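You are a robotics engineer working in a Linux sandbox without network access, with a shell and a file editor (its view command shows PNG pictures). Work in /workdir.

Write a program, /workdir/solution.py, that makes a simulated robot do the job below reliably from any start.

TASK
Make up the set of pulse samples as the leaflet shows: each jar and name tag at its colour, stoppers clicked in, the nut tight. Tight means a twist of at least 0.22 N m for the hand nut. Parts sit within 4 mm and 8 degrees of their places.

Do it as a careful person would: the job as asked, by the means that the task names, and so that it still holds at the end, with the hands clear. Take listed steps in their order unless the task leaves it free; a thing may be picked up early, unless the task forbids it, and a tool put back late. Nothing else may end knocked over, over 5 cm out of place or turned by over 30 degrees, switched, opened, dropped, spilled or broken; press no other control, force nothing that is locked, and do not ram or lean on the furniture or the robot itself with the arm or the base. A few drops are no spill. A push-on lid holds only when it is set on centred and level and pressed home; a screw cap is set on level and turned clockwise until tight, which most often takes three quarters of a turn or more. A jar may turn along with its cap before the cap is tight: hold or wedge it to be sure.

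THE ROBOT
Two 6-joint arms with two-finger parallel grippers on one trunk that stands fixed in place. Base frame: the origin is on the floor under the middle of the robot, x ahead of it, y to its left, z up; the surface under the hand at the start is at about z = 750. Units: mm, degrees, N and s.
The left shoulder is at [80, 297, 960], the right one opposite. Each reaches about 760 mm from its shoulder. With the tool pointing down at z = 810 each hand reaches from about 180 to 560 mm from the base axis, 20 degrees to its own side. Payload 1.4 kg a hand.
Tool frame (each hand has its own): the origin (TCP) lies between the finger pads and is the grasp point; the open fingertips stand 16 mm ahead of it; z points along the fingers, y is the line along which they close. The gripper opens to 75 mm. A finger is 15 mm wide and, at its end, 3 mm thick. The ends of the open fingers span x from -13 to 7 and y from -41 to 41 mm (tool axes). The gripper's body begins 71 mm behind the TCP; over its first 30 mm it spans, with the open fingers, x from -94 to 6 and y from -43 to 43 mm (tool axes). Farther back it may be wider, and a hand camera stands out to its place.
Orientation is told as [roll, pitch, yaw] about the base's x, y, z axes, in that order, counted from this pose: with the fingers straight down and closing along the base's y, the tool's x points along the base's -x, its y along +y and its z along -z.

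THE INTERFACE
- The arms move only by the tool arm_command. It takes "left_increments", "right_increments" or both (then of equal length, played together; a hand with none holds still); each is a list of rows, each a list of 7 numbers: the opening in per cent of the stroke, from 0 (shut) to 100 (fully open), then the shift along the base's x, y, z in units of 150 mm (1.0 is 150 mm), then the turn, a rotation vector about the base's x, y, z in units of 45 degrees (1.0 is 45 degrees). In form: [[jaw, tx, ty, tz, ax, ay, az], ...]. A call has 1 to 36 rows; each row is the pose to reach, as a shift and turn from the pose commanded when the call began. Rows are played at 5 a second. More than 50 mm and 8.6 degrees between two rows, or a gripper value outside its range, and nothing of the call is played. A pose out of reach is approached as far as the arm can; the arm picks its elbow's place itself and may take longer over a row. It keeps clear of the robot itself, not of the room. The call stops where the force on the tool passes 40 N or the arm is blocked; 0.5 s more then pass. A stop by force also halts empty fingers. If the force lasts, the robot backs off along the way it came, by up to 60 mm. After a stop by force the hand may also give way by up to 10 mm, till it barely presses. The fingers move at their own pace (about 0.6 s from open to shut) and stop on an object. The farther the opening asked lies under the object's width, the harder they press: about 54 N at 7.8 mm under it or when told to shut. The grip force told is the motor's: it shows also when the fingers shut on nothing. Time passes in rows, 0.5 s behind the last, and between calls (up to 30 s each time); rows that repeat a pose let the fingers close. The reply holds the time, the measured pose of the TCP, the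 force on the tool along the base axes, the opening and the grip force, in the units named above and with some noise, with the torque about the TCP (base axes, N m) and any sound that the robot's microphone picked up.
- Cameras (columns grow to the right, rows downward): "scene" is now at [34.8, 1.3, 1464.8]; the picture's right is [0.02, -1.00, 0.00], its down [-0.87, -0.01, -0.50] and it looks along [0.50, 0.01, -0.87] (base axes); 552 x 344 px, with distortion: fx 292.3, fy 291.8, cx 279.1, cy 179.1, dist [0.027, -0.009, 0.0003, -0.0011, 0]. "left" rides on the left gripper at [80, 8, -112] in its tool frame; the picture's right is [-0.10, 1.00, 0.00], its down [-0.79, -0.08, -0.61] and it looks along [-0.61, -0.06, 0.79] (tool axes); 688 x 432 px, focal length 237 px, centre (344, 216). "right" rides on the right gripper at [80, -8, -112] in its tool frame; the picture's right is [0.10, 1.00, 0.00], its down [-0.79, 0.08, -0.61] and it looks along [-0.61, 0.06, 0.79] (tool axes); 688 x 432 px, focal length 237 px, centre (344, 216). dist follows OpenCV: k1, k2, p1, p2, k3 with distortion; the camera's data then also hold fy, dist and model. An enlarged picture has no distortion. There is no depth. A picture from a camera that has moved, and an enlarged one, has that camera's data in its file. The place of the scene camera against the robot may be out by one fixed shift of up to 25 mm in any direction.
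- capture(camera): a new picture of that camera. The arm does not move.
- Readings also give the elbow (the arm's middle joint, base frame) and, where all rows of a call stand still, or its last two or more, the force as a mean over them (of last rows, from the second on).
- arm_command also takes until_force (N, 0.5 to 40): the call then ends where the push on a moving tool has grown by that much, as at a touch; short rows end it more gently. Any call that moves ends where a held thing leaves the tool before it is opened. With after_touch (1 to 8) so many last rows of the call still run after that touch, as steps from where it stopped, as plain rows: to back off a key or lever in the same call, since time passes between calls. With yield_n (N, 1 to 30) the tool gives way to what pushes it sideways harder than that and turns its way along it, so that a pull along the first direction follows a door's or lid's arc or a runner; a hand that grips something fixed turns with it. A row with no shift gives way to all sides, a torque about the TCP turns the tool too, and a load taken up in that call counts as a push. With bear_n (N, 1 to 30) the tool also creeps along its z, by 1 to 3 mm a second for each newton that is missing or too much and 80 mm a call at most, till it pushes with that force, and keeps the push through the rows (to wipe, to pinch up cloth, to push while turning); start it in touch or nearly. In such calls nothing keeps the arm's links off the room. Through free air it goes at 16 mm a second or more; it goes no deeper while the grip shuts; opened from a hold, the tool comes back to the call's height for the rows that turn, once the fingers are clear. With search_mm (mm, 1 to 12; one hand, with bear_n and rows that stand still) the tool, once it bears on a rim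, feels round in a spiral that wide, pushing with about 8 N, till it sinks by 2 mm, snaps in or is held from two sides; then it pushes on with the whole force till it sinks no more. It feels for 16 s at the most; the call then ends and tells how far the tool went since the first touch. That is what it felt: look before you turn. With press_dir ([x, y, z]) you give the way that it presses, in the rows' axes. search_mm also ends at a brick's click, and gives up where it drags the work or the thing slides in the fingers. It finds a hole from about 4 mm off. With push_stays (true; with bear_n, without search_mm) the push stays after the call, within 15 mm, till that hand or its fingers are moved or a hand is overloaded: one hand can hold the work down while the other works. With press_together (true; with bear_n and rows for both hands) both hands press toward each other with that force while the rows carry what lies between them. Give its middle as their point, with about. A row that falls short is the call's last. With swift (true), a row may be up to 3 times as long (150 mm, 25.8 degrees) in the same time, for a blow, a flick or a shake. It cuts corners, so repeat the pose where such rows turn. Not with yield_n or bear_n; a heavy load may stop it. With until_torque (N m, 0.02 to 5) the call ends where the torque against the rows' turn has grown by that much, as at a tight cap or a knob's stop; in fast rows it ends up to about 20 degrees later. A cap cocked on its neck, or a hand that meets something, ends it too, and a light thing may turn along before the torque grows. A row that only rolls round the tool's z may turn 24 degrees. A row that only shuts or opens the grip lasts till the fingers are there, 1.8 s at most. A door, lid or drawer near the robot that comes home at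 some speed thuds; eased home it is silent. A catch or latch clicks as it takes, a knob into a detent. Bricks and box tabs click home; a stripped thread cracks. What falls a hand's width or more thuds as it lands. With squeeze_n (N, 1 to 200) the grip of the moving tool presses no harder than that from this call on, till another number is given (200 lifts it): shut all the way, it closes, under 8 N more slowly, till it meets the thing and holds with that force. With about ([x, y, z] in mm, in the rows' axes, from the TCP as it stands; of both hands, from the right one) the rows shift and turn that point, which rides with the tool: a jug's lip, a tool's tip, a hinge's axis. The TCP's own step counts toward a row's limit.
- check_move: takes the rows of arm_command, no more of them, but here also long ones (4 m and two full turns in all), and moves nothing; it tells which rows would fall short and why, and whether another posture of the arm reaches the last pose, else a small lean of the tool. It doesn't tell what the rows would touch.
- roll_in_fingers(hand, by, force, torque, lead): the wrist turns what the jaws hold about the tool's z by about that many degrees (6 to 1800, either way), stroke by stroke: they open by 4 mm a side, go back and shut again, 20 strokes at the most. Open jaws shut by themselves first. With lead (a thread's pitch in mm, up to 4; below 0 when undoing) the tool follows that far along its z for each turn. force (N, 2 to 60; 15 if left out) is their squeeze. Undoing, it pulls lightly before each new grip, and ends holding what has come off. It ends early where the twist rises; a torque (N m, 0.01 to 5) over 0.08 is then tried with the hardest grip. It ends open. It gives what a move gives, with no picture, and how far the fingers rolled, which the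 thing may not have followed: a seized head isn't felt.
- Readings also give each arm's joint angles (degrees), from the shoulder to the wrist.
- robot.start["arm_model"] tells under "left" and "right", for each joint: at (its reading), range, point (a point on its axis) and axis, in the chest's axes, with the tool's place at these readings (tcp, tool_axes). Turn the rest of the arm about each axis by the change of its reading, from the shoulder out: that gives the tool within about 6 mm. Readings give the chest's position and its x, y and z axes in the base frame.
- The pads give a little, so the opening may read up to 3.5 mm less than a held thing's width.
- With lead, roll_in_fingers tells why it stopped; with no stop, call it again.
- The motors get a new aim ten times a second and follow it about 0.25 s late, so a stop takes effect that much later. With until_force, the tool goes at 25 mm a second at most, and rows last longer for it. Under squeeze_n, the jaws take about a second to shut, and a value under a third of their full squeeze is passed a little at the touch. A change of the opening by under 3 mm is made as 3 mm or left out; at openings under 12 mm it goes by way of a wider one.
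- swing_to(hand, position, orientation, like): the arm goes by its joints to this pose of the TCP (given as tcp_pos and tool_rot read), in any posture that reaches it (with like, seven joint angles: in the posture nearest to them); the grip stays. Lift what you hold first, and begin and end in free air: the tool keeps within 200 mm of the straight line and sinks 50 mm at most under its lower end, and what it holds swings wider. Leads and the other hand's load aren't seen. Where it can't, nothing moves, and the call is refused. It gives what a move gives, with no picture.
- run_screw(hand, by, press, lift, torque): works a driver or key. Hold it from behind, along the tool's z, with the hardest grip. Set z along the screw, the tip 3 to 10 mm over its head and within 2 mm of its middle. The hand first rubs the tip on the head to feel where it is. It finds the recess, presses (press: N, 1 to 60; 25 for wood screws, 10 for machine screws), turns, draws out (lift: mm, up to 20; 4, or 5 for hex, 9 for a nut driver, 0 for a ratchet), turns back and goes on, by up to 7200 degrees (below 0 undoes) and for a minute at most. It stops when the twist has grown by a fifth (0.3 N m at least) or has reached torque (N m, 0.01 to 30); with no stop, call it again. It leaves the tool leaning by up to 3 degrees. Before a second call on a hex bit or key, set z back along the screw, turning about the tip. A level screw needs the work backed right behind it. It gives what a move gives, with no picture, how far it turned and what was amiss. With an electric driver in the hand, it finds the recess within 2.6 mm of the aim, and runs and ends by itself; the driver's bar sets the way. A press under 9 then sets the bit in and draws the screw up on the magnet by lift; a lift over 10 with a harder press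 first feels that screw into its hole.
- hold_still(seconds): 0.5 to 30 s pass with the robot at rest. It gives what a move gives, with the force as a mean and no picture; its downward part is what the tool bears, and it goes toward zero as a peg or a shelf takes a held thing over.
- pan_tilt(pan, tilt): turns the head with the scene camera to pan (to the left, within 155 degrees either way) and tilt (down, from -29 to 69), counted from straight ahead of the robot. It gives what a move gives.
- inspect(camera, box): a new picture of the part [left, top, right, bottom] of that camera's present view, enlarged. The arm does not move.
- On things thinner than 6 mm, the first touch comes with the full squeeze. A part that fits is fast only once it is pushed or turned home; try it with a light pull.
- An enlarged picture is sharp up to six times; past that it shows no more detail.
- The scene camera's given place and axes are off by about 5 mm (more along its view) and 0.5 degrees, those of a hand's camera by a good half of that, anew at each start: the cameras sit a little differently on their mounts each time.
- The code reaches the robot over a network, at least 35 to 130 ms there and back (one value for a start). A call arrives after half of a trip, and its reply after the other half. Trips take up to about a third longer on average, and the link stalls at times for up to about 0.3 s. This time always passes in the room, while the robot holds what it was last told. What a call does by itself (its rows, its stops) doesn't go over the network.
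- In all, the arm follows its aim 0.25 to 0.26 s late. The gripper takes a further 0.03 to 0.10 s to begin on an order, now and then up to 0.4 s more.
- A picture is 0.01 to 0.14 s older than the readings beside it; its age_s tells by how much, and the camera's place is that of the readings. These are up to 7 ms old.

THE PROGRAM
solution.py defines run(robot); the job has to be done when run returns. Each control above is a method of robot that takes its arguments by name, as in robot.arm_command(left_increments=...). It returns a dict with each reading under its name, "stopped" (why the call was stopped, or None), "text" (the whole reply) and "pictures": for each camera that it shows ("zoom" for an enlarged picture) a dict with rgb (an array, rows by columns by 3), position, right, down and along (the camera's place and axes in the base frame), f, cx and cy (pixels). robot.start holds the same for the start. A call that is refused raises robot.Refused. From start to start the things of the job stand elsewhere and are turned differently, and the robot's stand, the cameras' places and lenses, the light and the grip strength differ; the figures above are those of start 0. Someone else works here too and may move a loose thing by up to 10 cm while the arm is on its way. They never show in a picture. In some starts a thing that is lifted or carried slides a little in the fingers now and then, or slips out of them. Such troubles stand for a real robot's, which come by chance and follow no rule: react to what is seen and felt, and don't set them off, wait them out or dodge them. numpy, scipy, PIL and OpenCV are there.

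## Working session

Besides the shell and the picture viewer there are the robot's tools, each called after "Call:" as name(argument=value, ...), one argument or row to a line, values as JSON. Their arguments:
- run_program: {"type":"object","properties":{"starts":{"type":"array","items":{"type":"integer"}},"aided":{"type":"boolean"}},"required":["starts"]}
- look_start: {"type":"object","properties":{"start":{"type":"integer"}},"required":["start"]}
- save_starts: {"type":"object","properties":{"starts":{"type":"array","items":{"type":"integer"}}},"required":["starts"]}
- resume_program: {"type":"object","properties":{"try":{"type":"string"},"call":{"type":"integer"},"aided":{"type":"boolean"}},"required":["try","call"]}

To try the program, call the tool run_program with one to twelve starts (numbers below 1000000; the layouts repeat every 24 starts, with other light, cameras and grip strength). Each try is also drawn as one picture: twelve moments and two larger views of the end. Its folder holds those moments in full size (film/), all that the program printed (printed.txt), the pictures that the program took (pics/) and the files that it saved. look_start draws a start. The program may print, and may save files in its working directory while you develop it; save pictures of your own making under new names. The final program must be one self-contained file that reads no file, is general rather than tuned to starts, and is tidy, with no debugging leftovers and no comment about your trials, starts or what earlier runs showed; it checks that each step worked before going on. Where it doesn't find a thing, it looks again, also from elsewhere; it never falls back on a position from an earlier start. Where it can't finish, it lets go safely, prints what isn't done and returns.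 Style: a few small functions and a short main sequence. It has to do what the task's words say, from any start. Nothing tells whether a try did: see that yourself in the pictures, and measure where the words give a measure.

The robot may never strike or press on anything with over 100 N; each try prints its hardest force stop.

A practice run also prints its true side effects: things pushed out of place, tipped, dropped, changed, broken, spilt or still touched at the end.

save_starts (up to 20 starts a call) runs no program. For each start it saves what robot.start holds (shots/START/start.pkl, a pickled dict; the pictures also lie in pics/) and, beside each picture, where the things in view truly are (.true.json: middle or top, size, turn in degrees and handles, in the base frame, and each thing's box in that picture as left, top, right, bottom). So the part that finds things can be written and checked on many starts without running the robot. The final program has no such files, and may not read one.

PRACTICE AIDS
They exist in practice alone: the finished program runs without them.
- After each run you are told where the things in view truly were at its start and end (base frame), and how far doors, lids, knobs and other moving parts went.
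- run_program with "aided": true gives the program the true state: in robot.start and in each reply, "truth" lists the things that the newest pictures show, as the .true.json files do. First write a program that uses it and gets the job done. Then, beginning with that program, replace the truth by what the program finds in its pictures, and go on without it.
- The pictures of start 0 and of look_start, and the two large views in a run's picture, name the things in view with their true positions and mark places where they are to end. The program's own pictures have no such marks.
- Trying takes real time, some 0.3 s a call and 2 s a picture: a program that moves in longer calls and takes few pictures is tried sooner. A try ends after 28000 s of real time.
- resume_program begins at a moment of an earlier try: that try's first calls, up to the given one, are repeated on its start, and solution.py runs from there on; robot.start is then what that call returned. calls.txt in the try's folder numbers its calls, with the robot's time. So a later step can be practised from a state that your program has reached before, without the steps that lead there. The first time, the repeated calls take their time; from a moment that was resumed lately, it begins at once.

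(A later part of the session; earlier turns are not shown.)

```bash
cd /workdir && cat src/a_base.py src/b_vision.py src/b_z_parts.py
```

```text
"""Makes up the pulse sample set: jars, stoppers, name tags, keeper bar and hand nut.

Lengths are in mm and poses are 4x4 matrices. The pose of a part is that of the middle of its foot.
Each arm is calibrated by looking at the tray, and every grasp and fit is steered by its hand camera.
"""
from contextlib import suppress

import cv2
import numpy as np
from scipy.optimize import least_squares

TABLE = 750.0
TRAY_TOP = 769.5
COLOURS = ("black", "red", "green", "yellow", "white", "orange")
POCKET_Y = dict(zip(COLOURS, (182.0, 116.0, 50.0, -50.0, -116.0, -182.0)))
SLOT_X, SLOT_FLOOR, POCKET_FLOOR, BAR_TOP = -46.0, -12.0, -12.0, 64.0
RGB = dict(black=(52, 53, 55), red=(150, 50, 46), green=(62, 128, 62), yellow=(185, 152, 32),
           white=(195, 195, 190), orange=(190, 95, 35), wood=(165, 130, 72), flank=(100, 80, 38),
           mat=(85, 103, 91), slot=(55, 38, 15), brown=(92, 66, 56), finger=(35, 35, 35))
PAD = 10.0  # the spot of the pads that is laid on a part lies this far ahead of the TCP
RELAY_COST = 10.0
TIGHT, PITCH = 0.22, 1.25  # N m; mm a turn
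DOWN = np.diag([-1.0, 1.0, -1.0, 1.0])
DEG = np.pi / 180


def DEBUG(*a):
    print(*a)


class Trouble(Exception):
    """A step that did not work."""


# ---------------------------------------------------------------- geometry

def pose(shift=(0, 0, 0), turn=(0, 0, 0)):
    """The pose with this shift and rotation vector."""
    result = np.eye(4)
    result[:3, :3] = cv2.Rodrigues(np.array(turn, float))[0]
    result[:3, 3] = shift
    return result


def at(x=0.0, y=0.0, z=0.0, yaw=0.0):
    return pose((x, y, z), (0, 0, yaw))


def rotvec(matrix):
    r = matrix[:3, :3]
    axis = np.array([r[2, 1] - r[1, 2], r[0, 2] - r[2, 0], r[1, 0] - r[0, 1]]) / 2
    sine = np.linalg.norm(axis)
    return axis * np.arctan2(sine, (np.trace(r) - 1) / 2) / max(sine, 1e-12)


def yaw_of(matrix):
    return np.arctan2(matrix[1, 0], matrix[0, 0])


def inverse(matrix):
    return np.linalg.inv(matrix)


def apply(matrix, points):
    return np.asarray(points, float) @ matrix[:3, :3].T + matrix[:3, 3]


def gap(start, goal):
    """The shift and rotation vector that lead from one pose to another, in the outer frame."""
    return np.r_[goal[:3, 3] - start[:3, 3], rotvec(goal[:3, :3] @ start[:3, :3].T)]


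def moved(start, step):
    result = pose(start[:3, 3] + step[:3], step[3:])
    result[:3, :3] = result[:3, :3] @ start[:3, :3]
    return result


def raised(matrix, height):
    return at(z=height) @ matrix


def withdrawn(tool, height):
    """A tool pose raised within the plane of its fingers, so that they keep clear of what lies between them."""
    way = np.array([0, 0, 1]) - tool[2, 1] * tool[:3, 1]
    return pose(way * height / way[2]) @ tool


def frame(axes, origin):
    """The pose whose axes come nearest to these three rounded ones."""
    u, _, v = np.linalg.svd(np.transpose(axes))
    result = pose(origin)
    result[:3, :3] = u @ v
    return result


def from_angles(position, angles):
    roll, pitch, yaw = np.radians(angles)
    return at(*position, yaw) @ pose(turn=(0, pitch, 0)) @ pose(turn=(roll, 0, 0)) @ DOWN


def to_angles(matrix):
    r = matrix @ DOWN
    return np.degrees([np.arctan2(r[2, 1], r[2, 2]), -np.arcsin(r[2, 0]), yaw_of(r)])


def pointing(position, heading, tilt):
    """A tool pose whose fingers point down, tilted forward along the heading."""
    return at(*position, heading) @ pose(turn=(0, -tilt, 0)) @ DOWN


def solid(where, half_x, half_y, radius, top):
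    """An obstacle: an upright block with round corners that reaches up to top over a pose."""
    return [*where[:2, 3], yaw_of(where), half_x, half_y, radius, where[2, 3] + top]


def distances(solids, points):
    """The distance of each point (rows) from each obstacle (columns); below zero inside it."""
    x, y, yaw, half_x, half_y, radius, top = np.transpose(solids)
    dx, dy = points[:, :1] - x, points[:, 1:2] - y
    beside = np.hypot(np.maximum(np.abs(dx * np.cos(yaw) + dy * np.sin(yaw)) - half_x, 0),
                      np.maximum(np.abs(dy * np.cos(yaw) - dx * np.sin(yaw)) - half_y, 0)) - radius
    return np.maximum(beside, points[:, 2:] - top)


# ---------------------------------------------------------------- pictures

def shade(name):
    return np.log(np.array(RGB[name]) + 12.0)


def tint(colours):
    return colours @ (np.eye(3) - 1 / 3).astype(colours.dtype)


def log_colour(picture):
    return cv2.GaussianBlur(np.log(picture["rgb"].astype(np.float32) + 12), (0, 0), 0.7)


def balance_of(picture):
    """What has to be added to a picture's log colour to give the mat its proper colour."""
    offsets = shade("mat") - log_colour(picture)[::4, ::4].reshape(-1, 3)
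    greenish = offsets[np.abs(offsets @ [1, -1, 0] - 0.06) < 0.13]
    return np.median(greenish, 0) if len(greenish) > 100 else np.zeros(3)


def camera_pose(picture):
    return frame([picture["right"], picture["down"], picture["along"]], picture["position"])


def project(lens, points):
    """Pixels of points given in the camera's frame."""
    x, y = np.moveaxis(points[..., :2] / np.maximum(points[..., 2:], 1.0), -1, 0)
    if "dist" in lens:
        k1, k2, p1, p2, k3 = lens["dist"]
        r = np.minimum(x * x + y * y, 2.5)
        g = 1 + k1 * r + k2 * r ** 2 + k3 * r ** 3
        x, y = x * g + 2 * p1 * x * y + p2 * (r + 2 * x * x), y * g + p1 * (r + 2 * y * y) + 2 * p2 * x * y
    return np.stack([x * lens["f"] + lens["cx"], y * lens.get("fy", lens["f"]) + lens["cy"]], -1) - 0.5


def enlarge(robot, camera, middle, zoom):
    """An enlarged picture around a point given in the camera's frame."""
    lens = robot.start["pictures"][camera]
    size = np.array(lens["rgb"].shape[1::-1])
    half = size / zoom / 2
    centre = np.clip(project(lens, middle), half, size - half)
    box = [int(round(v)) for v in np.r_[centre - half, centre + half]]
    return robot.inspect(camera=camera, box=box)["pictures"]["zoom"]


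def finger_back(z):
    """How far the wedge of a finger reaches along the tool's x."""
    return np.interp(z, [-48, -35, -14, 16], [-94, -68, -38, -7])


def finger_thickness(z):
    return np.interp(z, [-48, -12, 16], [22, 7, 2.5])


class View:
    """A picture in log colour with its camera's pose; for a hand camera also the tool's pose and opening."""

    def __init__(self, picture, camera, balance=0.0, tool=None, opening=0.0):
        self.lens, self.camera, self.tool, self.opening = picture, camera, tool, opening
        self.image = (log_colour(picture) + balance).astype(np.float32)
        self.eye, self.inward, self.faces, self.screens = camera[:3, 3], inverse(camera), {}, []

    def face(self, colour):
        """A map of how far each pixel has this colour, in light or in shade."""
        if colour not in self.faces:
            seen, wanted = tint(self.image), tint(shade(colour)).astype(np.float32)
            light = self.image.mean(-1) - shade("mat").mean()
            if colour == "black":
                member = np.exp(-((seen - wanted) ** 2).sum(-1) / 0.03) * np.clip((-0.2 - light) / 0.25, 0, 1)
            elif colour == "white":
                member = np.interp(np.linalg.norm(seen - wanted, axis=-1), [0.05, 0.12], [1, 0])
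                member = np.maximum(member * np.clip((0.4 + light) / 0.25, 0, 1), member ** 0.3 * (light > 0.4))
            else:
                along = seen @ wanted / (wanted @ wanted)
                across = ((seen - along[..., None] * wanted) ** 2).sum(-1) / (wanted @ wanted + 0.1)
                member = np.exp(-across / 0.06) * np.interp(along, [0.5, 0.7, 1.8, 2.2], [0, 1, 1, 0])
            self.faces[colour] = member.astype(np.float32)
        return self.faces[colour]

    def pixels(self, points):
        return project(self.lens, apply(self.inward, points))

    def scale(self, point):
        """Pixels to the millimetre at a point."""
        return self.lens["f"] / max(apply(self.inward, point)[2], 30.0)

    def sample(self, pixels, image=None):
        image = self.image if image is None else image
        grid = pixels.astype(np.float32)
        return cv2.remap(image, grid[..., 0], grid[..., 1], cv2.INTER_LINEAR, borderMode=cv2.BORDER_REPLICATE)

    def mind(self, solids, point):
        """Notes the round obstacles that may hide what lies about a point."""
        near = distances(solids, np.linspace(self.eye, point, 12)).min(0) < 35
        self.screens = solids[near & (solids[:, 4] == 0)]

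    def shows(self, points):
        """Which points are inside the picture and behind neither an obstacle nor the gripper."""
        pixels = self.pixels(points)
        seen = (pixels > 3).all(-1) & (pixels < np.array(self.image.shape[1::-1]) - 4).all(-1)
        seen &= apply(self.inward, points)[..., 2] > 20
        if len(self.screens):
            spots = np.linspace(self.eye, points, 32)[2:-1].reshape(-1, 3)
            seen &= distances(self.screens, spots).reshape(29, len(points), -1).min((0, 2)) > 1.5
        if self.tool is not None:
            eye, ends = apply(inverse(self.tool), self.eye), apply(inverse(self.tool), points)
            for level in (-90, -75, -62, -50, -40, -30, -22, -15, -8, -2, 4, 9, 13, 17):
                share = (level - eye[2]) / np.maximum(ends[..., 2] - eye[2], 1e-3)
                x, y, _ = np.moveaxis(eye + share[..., None] * (ends - eye), -1, 0)
                side = np.abs(y) - self.opening / 2
                solid = (side > 1.5) & (side < finger_thickness(level) + 3) if level > -60 else side < 25
                seen &= ~(solid & (share < 1) & (x < 8) & (x > finger_back(level) - 2))
        return seen


# ---------------------------------------------------------------- outlines and their fit

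def arc(centre, radius, count, first=0.0, last=360.0, outward=1):
    """Edge points, each with its tangent and the way out of the face that it bounds."""
    angle = np.radians(first + (last - first) * (np.arange(count) + 0.5) / count)
    ray = np.c_[np.cos(angle), np.sin(angle), 0 * angle]
    return np.stack([np.array(centre) + radius * ray, np.cross([0, 0, 1], ray), outward * ray], 1)


def line(first, last, outward, count):
    first, along = np.array(first, float), np.subtract(last, first)
    return np.array([(first + along * (k + 0.5) / count, along / np.linalg.norm(along), outward)
                     for k in range(count)])


def between(edges, inside, outside):
    """Edges with the change of colour that is to be met across them."""
    change = np.broadcast_to(shade(outside) - shade(inside), (len(edges), 1, 3))
    return np.concatenate([edges, change], 1)


def flanks(radius, low, high, eye):
    """The two upright edges of a cylinder as an eye sees it."""
    toward, spread = np.arctan2(eye[1], eye[0]), np.arccos(min(radius / np.hypot(*eye[:2]), 1))
    rays = [np.array([np.cos(angle), np.sin(angle), 0]) for angle in (toward - spread, toward + spread)]
    return np.concatenate([line(radius * ray + [0, 0, low], radius * ray + [0, 0, high], ray, int(high - low) // 2 + 1)
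                           for ray in rays])


def turned_outline(profile, eye, creases):
    """The silhouette, or all edges in sight, of a turned body with this profile of (radius, height) pairs."""
    corners = np.array([(0, 0), *profile, (0, profile[-1][1])], float)
    steps = np.diff(corners, axis=0)
    normals = steps[:, ::-1] * [1, -1] / np.linalg.norm(steps, axis=1)[:, None]
    parts = [flanks(r, low + 0.5, high - 0.5, eye) for (r, low), (s, high) in zip(profile, profile[1:]) if r == s]
    for (radius, height), (outward, upward) in zip(profile, normals[:-1] + normals[1:]):
        parts.append(arc((0, 0, height), radius, int(3 * radius), outward=outward))
        parts[-1][:, 2, 2] = upward
    edges = np.concatenate(parts)
    beside = edges[:, 0] + 0.25 * edges[:, 2]
    rays = (beside - eye) / np.linalg.norm(beside - eye, axis=1)[:, None]
    spots = beside + np.arange(-35, 0.1 if creases else 35, 0.5)[:, None, None] * rays
    inside = np.hypot(spots[..., 0], spots[..., 1]) < np.interp(spots[..., 2], *corners[1:-1].T[::-1], 0, 0)
    return edges[~inside.any(0)]


def block_outline(low, high, eye, corner, creases):
    """The silhouette, or all edges in sight, of a block between two corners; the edges' ends are left out."""
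    bounds, parts = np.array([low, high], float), []
    facing = [eye < bounds[0], eye > bounds[1]]
    for axis, (a, b) in enumerate(((1, 2), (0, 2), (0, 1))):
        length = high[axis] - low[axis] - 2 * corner
        for i, j in np.ndindex(2, 2):
            if 0 < int(facing[i][a]) + int(facing[j][b]) < 2 + creases and length > 0:
                ends, outward = bounds + [[corner], [-corner]], np.zeros(3)
                ends[:, a], ends[:, b], outward[[a, b]] = bounds[i, a], bounds[j, b], (2 * i - 1, 2 * j - 1)
                parts.append(line(*ends, outward, int(2.5 * length ** 0.6)))
    return np.concatenate(parts)


def tray_outline():
    parts = [between(line((34.4, -212, 0), (34.4, 212, 0), (1, 0, 0), 50), "wood", "mat"),
             between(line((-60.9, -212, -0.9), (-60.9, 212, -0.9), (-1, 0, 0), 60), "wood", "flank")]
    for colour, y in POCKET_Y.items():
        parts += [between(arc((0, y, 0), 30.85, 48), colour, "wood"),
                  between(arc((0, y, 0.1), 25.15, 24), "wood", colour)]
        for s in (1, -1):
            x, end = SLOT_X + 3.2 * s, y + 22.85 * s
            parts += [between(line((x, y - 20, -0.7), (x, y + 20, -0.7), (s, 0, 0), 10), "slot", "wood"),
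                      between(line((-48, end, -0.7), (-44, end, -0.7), (0, s, 0), 3), "slot", "wood")]
    parts += [between(line((-52, 221.8 * s, -0.5), (26, 221.8 * s, -0.5), (0, s, 0), 16), "wood", "mat")
              for s in (1, -1)]
    return np.concatenate(parts)


def finger_outline():
    """The outline of the fully opened fingers, in the tool's frame."""
    parts = []
    for s in (1, -1):
        parts += [line((5.5, 40.9 * s, 14), (5.5, 45.1 * s, -9.5), (0, s, 0), 14),
                  line((5.5, 46.1 * s, -13.1), (5.3, 57.2 * s, -39.3), (0, s, 0), 14),
                  line((5.5, 39.3 * s, 15.9), (5.5, 40.2 * s, 15.9), (0, 0, 1), 4),
                  line((-8.7, 38.1 * s, 14.6), (-37, 39.6 * s, -13.4), (0, -s, 0), 14)]
    return between(np.concatenate(parts), "finger", "mat")


TRAY = tray_outline()


def drawn(view, outline, where):
    """Pixels, outward normals in the picture and visibility of an outline at a pose."""
    points = apply(where, outline[:, 0])
    pixels = view.pixels(points)
    along, out = (view.pixels(points + 0.1 * outline[:, k] @ where[:3, :3].T) - pixels for k in (1, 2))
    normals = np.c_[along[:, 1], -along[:, 0]]
    normals *= np.sign((normals * out).sum(1, keepdims=True)) / (np.linalg.norm(normals, axis=1)[:, None] + 1e-12)
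    return pixels, normals, view.shows(points)


def likeness(change, wanted):
    """How much of the wanted change of colour a change holds, less what it holds besides."""
    size = np.linalg.norm(wanted, axis=-1)
    along = (change * wanted).sum(-1) / size
< truncated 71 characters > 2, 0))) / size


def contrast(change):
    return np.sqrt((change ** 2).sum(-1) + 5 * (tint(change) ** 2).sum(-1))


def stepping_out(change, inner, outer):
    """How well a change of colour fits the edge of a face, given how far either side has the face's colour."""
    return np.tanh(contrast(change) / 0.45) * inner * (1 - 0.5 * outer)


def find_edges(view, pixels, normals, wanted, reach, face=None):
    """Where the edge lies along each normal, and whether it is a clear one.

    An edge is a step out of a face, given a map of its colour; else the wanted change of colour; else any step.
    """
    steps = np.arange(-2 * int(reach + 3), 2 * int(reach + 3) + 1) / 2
    spots = pixels[:, None] + steps[:, None] * normals[:, None]
    profile = view.sample(spots)
    change = profile[:, 6:] - profile[:, :-6]
    if face is not None:
        member = view.sample(spots, face)
        score = stepping_out(change, member[:, :-6], member[:, 6:])
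    elif wanted.size:
        score = np.minimum(likeness(change, wanted), 1.2)
    else:
        score = contrast(change)
        score = np.tanh(score / 0.16 - 0.3) * (score == cv2.dilate(score, np.ones((1, 7))))
    best = np.argmax(score * (1 - 0.3 * (steps[3:-3] / reach) ** 2), 1)
    rows = np.arange(len(best))
    slope = (np.diff(np.exp(profile), axis=1) * change[rows, best][:, None]).sum(2)
    middles = steps[:-1] + 0.25
    weight = np.maximum(slope, 0) ** 2 * (np.abs(middles - steps[best + 3][:, None]) < 2.1)
    return (weight * middles).sum(1) / (weight.sum(1) + 1e-9), score[rows, best] > 0.2


def fit(view, outline, guess, spread, reaches=(8, 5, 3, 2), face=None, start=None):
    """The pose at which an outline lies on the picture's edges, and the share and number of points that do.

    spread tells how far each of the guess's six freedoms may be off (mm, degrees), in the thing's own axes.
    """
    stiffness = (0.5 / (np.array(spread, float) * [1, 1, 1, DEG, DEG, DEG])) ** 2
    where, good, seen = guess if start is None else start, np.zeros(0), np.zeros(0)
    for reach in reaches:
        pixels, normals, seen = drawn(view, outline, where)
        if seen.sum() < 10:
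            return guess, 0.0, 0
        offset, clear = find_edges(view, pixels[seen], normals[seen], outline[seen, 3:], reach, face)
        targets = (pixels[seen] + offset[:, None] * normals[seen])[clear]
        normals, points = normals[seen][clear], outline[seen, 0][clear]
        for _ in range(4):
            now = view.pixels(apply(where, points))
            error = ((targets - now) * normals).sum(1)
            pull = np.transpose([((view.pixels(apply(where, points + 0.1 * axis)) - now) * normals).sum(1) * 10
                                 for axis in np.eye(3)])
            rows = np.c_[pull, np.cross(points, pull)]
            weight = 1 / (1 + (error / (0.25 * reach)) ** 2) ** 2
            drift = inverse(guess) @ where
            step = np.linalg.solve(rows.T @ (rows * weight[:, None]) + np.diag(stiffness),
                                   rows.T @ (error * weight) - stiffness * np.r_[drift[:3, 3], rotvec(drift)])
            where = where @ pose(step[:3], step[3:])
        good = np.abs(error) < 0.45 * reach
    return where, good.sum() / max(seen.sum(), 36), int(good.sum())


def scores(view, outline, poses, face=None):
    """How well an outline lies on the picture's edges at each of these poses."""
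    middle = poses[len(poses) // 2]
    _, normals, seen = drawn(view, outline, middle)
    if seen.sum() < 10:
        return np.zeros(len(poses))
    keep = np.flatnonzero(seen)[::seen.sum() // (240 if outline.shape[1] > 3 else 80) + 1]
    pixels = view.pixels(outline[keep, 0] @ poses[:, :3, :3].transpose(0, 2, 1) + poses[:, None, :3, 3])
    offset = normals[keep] * max(1.7, 1.3 * view.scale(middle[:3, 3]))
    inner, outer = pixels - offset, pixels + offset
    change = view.sample(outer) - view.sample(inner)
    if face is not None:
        return stepping_out(change, view.sample(inner, face), view.sample(outer, face)).mean(1)
    if outline.shape[1] > 3:
        return np.clip(likeness(change, outline[keep, 3]), 0, 0.6).mean(1)
    along = offset[:, ::-1] * [1, -1]
    grain = contrast(view.sample(pixels + along) - view.sample(pixels - along))
    return np.tanh((contrast(change) - grain) / 0.25).mean(1)


def best_of(view, outline, poses, face=None):
    """The one of these poses at which an outline lies best on the picture's edges, and its score."""
    score = scores(view, outline, poses, face)
    return poses[score.argmax()], score.max()


def around(guess, xs=(0,), ys=(0,), zs=(0,), turns=((0, 0, 0),)):
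    """Poses on a grid round a guess, in its own axes."""
    shifts = np.stack(np.meshgrid(xs, ys, zs, indexing="ij"), -1).reshape(-1, 3)
    poses = np.repeat([pose(turn=turn) for turn in turns], len(shifts), 0)
    poses[:, :3, 3] = np.tile(shifts, (len(turns), 1))
    return guess @ poses


def span(half, step):
    return np.arange(-(half // step), half // step + 1) * step


def swivel(view, outline, guess, reach):
    """The guess, turned about the camera by up to reach degrees to where the outline matches best."""
    grid, found = span(reach, 160 / view.lens["f"]) * DEG, []
    for roll in span(reach, 1.5) * DEG:
        turns = np.array([pose(turn=(a, b, roll)) for a in grid for b in grid])
        found.append(best_of(view, outline, view.camera @ turns @ view.inward @ guess))
    return max(found, key=lambda entry: entry[1])[0]


def shuffle(view, outline, guess):
    """The guess, moved over the table to where the outline matches best."""
    turns = [(0, 0, turn * DEG) for turn in span(3, 1)]
    return best_of(view, outline, around(guess, span(20, 2), span(20, 2), turns=turns))[0]


# ---------------------------------------------------------------- the parts

class Part:
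    """A part of the set. Its class tells its shape, how it is held and how it is fitted."""

    round, zoom, aim_zoom, weight = True, 2.8, 2.0, 0.0
    leeway, slack, fussy, stand_off, steady, creep = 1.8, 2, 2, (0, 0, 0), True, 0.5
    roughly = (0,)  # turns (degrees) to try when looking for it

    def __init__(self, name, colour, home):
        self.name, self.colour, self.home = name, colour, home
        self.pose, self.fallen, self.done = None, None, False

    def outline(self, eye, close, held):
        return turned_outline(self.profile, eye, close)

    def solids(self, where):
        return [solid(where, 0, 0, radius, top) for radius, top in self.tiers]

    def grip(self, tilt, heading=0.0, lean=0.0, along=0.0):
        """The tool's pose in the part's frame, with the pads on the part and the fingertips over its ledge."""
        turn = pose(turn=(0, -lean * DEG, 0)) @ pointing((0, 0, 0), heading * DEG, tilt * DEG) @ at(z=-PAD)
        tips = apply(turn, [(x, 0, 16) for x in (-7, 6)])
        return at(0, along, max(self.waist, self.ledge + 1.7 - tips[:, 2].min())) @ turn

    def grips(self, side):
        """The ways to hold it, each after its cost."""
        return [(abs(tilt - 15) ** 1.5 / 12, self.grip(tilt))
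                for tilt in (15, 10, 20, 5, 25, 0, 30, 35, 40, 44, 48, 52, 55)]

    def underside(self):
        """Points round its foot."""
        _, _, _, half_x, half_y, radius, _ = self.solids(np.eye(4))[0]
        return np.array([(x, y, 0) for x in (-half_x - radius, 0, half_x + radius)
                         for y in np.linspace(-1, 1, int(half_y) // 10 + 3) * (half_y + radius)])

    def stand(self, where):
        """What it is kept on, as obstacles."""
        return []

    def find(self, view, guess, reach):
        """Its pose, standing within reach of a guess, and a score for how clear it is; by its colour from afar."""
        poses = around(guess, span(reach, 2), span(reach, 2), turns=[(0, 0, turn * DEG) for turn in self.roughly])
        face, pixel = view.face(self.colour), view.scale(guess[:3, 3])
        where, _ = best_of(view, self.outline(apply(inverse(guess), view.eye), False, False), poses, face)
        outline = self.outline(apply(inverse(where), view.eye), False, False)
        spread = (5, 5, 0.3, 0.05, 0.05, 0.01 if self.round else 5)
        where, _, _ = fit(view, outline, where, spread, (2 + 1.5 * pixel, 2 + 0.6 * pixel, 2), face)
        return where, best_of(view, outline, where[None], face)[1]

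    def locate(self, view, guess, spread, poses, held=False):
        """Its pose in a close view, fitted from the likeliest of these poses, and the share of its edges that show."""
        score = scores(view, self.outline(apply(inverse(guess), view.eye), True, held), poses)
        pixel, found = view.scale(guess[:3, 3]), []
        corners = poses @ np.transpose([(0, self.width / 2, 0, 1), (0, -self.width / 2, self.height, 1)])
        places = view.pixels(corners.transpose(0, 2, 1)[..., :3])
        while len(found) < 10 and score.max() > -1:
            start = poses[score.argmax()]
            score[np.linalg.norm(places - places[score.argmax()], axis=2).max(1) < 1.3 * pixel] = -1
            outline = self.outline(apply(inverse(start), view.eye), True, held)
            where, share, _ = fit(view, outline, guess, spread, (2 + 1.2 * pixel, 2 + 0.6 * pixel, 3, 2.5), start=start)
            drift = gap(np.eye(4), inverse(guess) @ where) / np.repeat([1, DEG], 3) / spread
            found.append((share + 0.5 * scores(view, outline, where[None])[0] - 0.004 * drift @ drift, where, share))
        return max(found, key=lambda entry: entry[0])[1:]

    def spot(self, view, guess, reach):
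        """Its pose and score in a close view, where it stands upright within reach of a guess."""
        turns = [(0, 0, turn * DEG / 2) for turn in self.roughly]
        poses = around(guess, span(reach, 2), span(reach, 2), span(4, 2), turns)
        return self.locate(view, guess, (8, 8, 1, 0.1, 0.1, 0.01 if self.round else 8), poses)


class Jar(Part):
    tiers, width, height, foot = ((22.5, 50), (18, 62)), 45, 62, 0
    rank, clear, room = 3, 0.28, 14
    waist, ledge, play, entry, weight, leeway = 35, 0, 7, 12, 0.8, 5

    def outline(self, eye, close, held):
        toward = np.arctan2(eye[1], eye[0]) / DEG
        rims = [arc((0, 0, height), 22.5, 36, toward - 72, toward + 72) for height in (29.5, 45.2)]
        rims[0][:, 2], rims[1][:, 2] = (0, 0, -1), (0, 0, 1)
        mouth = [arc((0, 0, 62), 18.25, 48), arc((0, 0, 62), 14.5, 40)] if close else []
        return np.concatenate([*rims, *mouth, flanks(22.5, 30.5, 44.4, eye), flanks(22.5, 31, 44, eye)])


class FallenJar(Part):
    """A jar on its side. Its own frame is level, in the middle of the band, with y toward the mouth."""

    round, roughly = False, (-8, 0, 8)
    width, height, foot = 45, 22.5, 22.5
    clear, room = 0.35, 14
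    waist, ledge, play, entry, weight, leeway = -2, -20, 7, 0, 0.8, 3
    lie = pose((0, -37.4, 0), (-90 * DEG, 0, 0))  # the jar's pose in this frame

    def __init__(self, jar):
        super().__init__("fallen " + jar.name, jar.colour, jar.home)
        self.jar = jar

    def outline(self, eye, close, held):
        edges = self.jar.outline(apply(inverse(self.lie), eye), False, held) @ self.lie[:3, :3].T
        return edges + [self.lie[:3, 3], (0, 0, 0), (0, 0, 0)]

    def solids(self, where):
        return [solid(where, 22.5, 38, 0, 22.5)]

    def underside(self):
        return np.concatenate([super().underside() + (0, 0, 22.5), super().underside() - (0, 0, 22.5)])

    def grips(self, side):
        return [(abs(lean) / 8 + abs(tilt) / 15, self.grip(tilt, heading, lean)) for lean in (0, 20, -20, 35, -35)
                for tilt in (0, 15, 30, -30, -35, -40) for heading in ((90,) if tilt < 0 else (90, -90))]

    def filling(self, view, where):
        """How surely the picture shows beans, and not the mat, where they would be at this pose."""
        spots = view.pixels(apply(where, [(x, y, z) for x in (-9, 0, 9) for y in (-30, -25) for z in (-12, 0, 12)]))
        mat = np.median(view.sample(view.pixels(apply(where, arc((0, 0, -self.foot), 70, 36)[:, 0]))[None])[0], 0)
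        return np.tanh(contrast(view.sample(spots[None]) - mat) / 0.25).mean()

    def find(self, view, guess, reach):
        found = [Part.find(self, view, guess @ at(yaw=yaw * DEG), reach) for yaw in range(0, 180, 20)]
        where, score = max(found, key=lambda entry: entry[1])
        return max(where, where @ at(yaw=np.pi), key=lambda way: self.filling(view, way)), score


class Stopper(Part):
    profile = ((13.2, 0.5), (13.9, 1.6), (13.9, 9), (18.25, 9), (18.25, 12.5), (10.9, 12.8), (10.9, 26.8), (8.1, 29.6))
    tiers, width, height, foot = ((18.5, 13), (10.8, 30)), 21.6, 30, 0
    rank, clear, room = 2, 0.55, 10
    waist, ledge, play, entry, slack = 22, 13.5, 7, 9, 3.5


class Nut(Part):
    profile = ((9, 0), (9, 5.6), (17.65, 5.6), (17.65, 14.6), (16.85, 15.7))
    tiers, width, height, foot = ((17.5, 16),), 35, 16, 0
    rank, clear, room = 4, 0.35, 10
    waist, ledge, play, entry, slack, fussy = 10.5, 1.5, 7, 10, 4, 10

    def outline(self, eye, close, held):
        edges = turned_outline(self.profile, eye, close)
        if not close:
            return edges
        return np.concatenate([edges[edges[:, 0, 2] != 14.6], arc((0, 0, 15.7), 4.2, 36, outward=-1)])


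class Tag(Part):
    round, roughly = False, (-8, 0, 8)
    width, height, foot = 44, 36, 4
    rank, clear, room = 1, 0.5, 1
    waist, ledge, play, entry, leeway, steady, creep = 27, 14, 5, 12, 3, False, 1.3

    def outline(self, eye, close, held):
        edges = block_outline((-2.5, -21.4, 0.7 if held else 14), (2.5, 21.4, 35.3), eye, 1, close and not held)
        return edges if held else edges[edges[:, 0, 2] > 14.1]

    def solids(self, where):
        return [solid(where, 2.5, 22, 0, 36)]

    def stand(self, where):
        return [solid(where, 20, 33, 0, 13)]


class Bar(Part):
    round, roughly, zoom, aim_zoom = False, (-1, 0, 1), 1.2, 1.1
    width, height, foot = 40, 10, 14
    rank, clear, room = 0, 0.4, 0
    waist, ledge, play, entry, weight, fussy, stand_off = 5, -9, 5, 28, 1.0, 1, (55, 0, 6)

    def outline(self, eye, close, held):
        holes = [arc((0, y, 10), 13.4, 24, outward=-1) for y in POCKET_Y.values()]
        return np.concatenate([block_outline((-20, -212, 0), (20, 212, 10), eye, 7, close), *holes,
                               arc((0, 0, 10), 4.9, 16, outward=-1)])

    def solids(self, where):
        return [solid(where, 20, 212, 0, 10)]

    def grips(self, side):
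        return sorted([(tilt ** 2 / 250 + lean / 8 + max(lean - 14, 0) * 1.5 + along / 25,
                        self.grip(tilt, -90 * side, lean, along * side))
                       for tilt in (0, 10, 20, 30) for lean in (0, 8, 11, 14, 17, 20, 23)
                       for along in (0, 25, 50, 83, 116, 149)], key=lambda entry: entry[0])

    def stand(self, where):
        return [solid(where @ at(y=y), 30, 7, 0, 6) for y in (-82, 82)]
```

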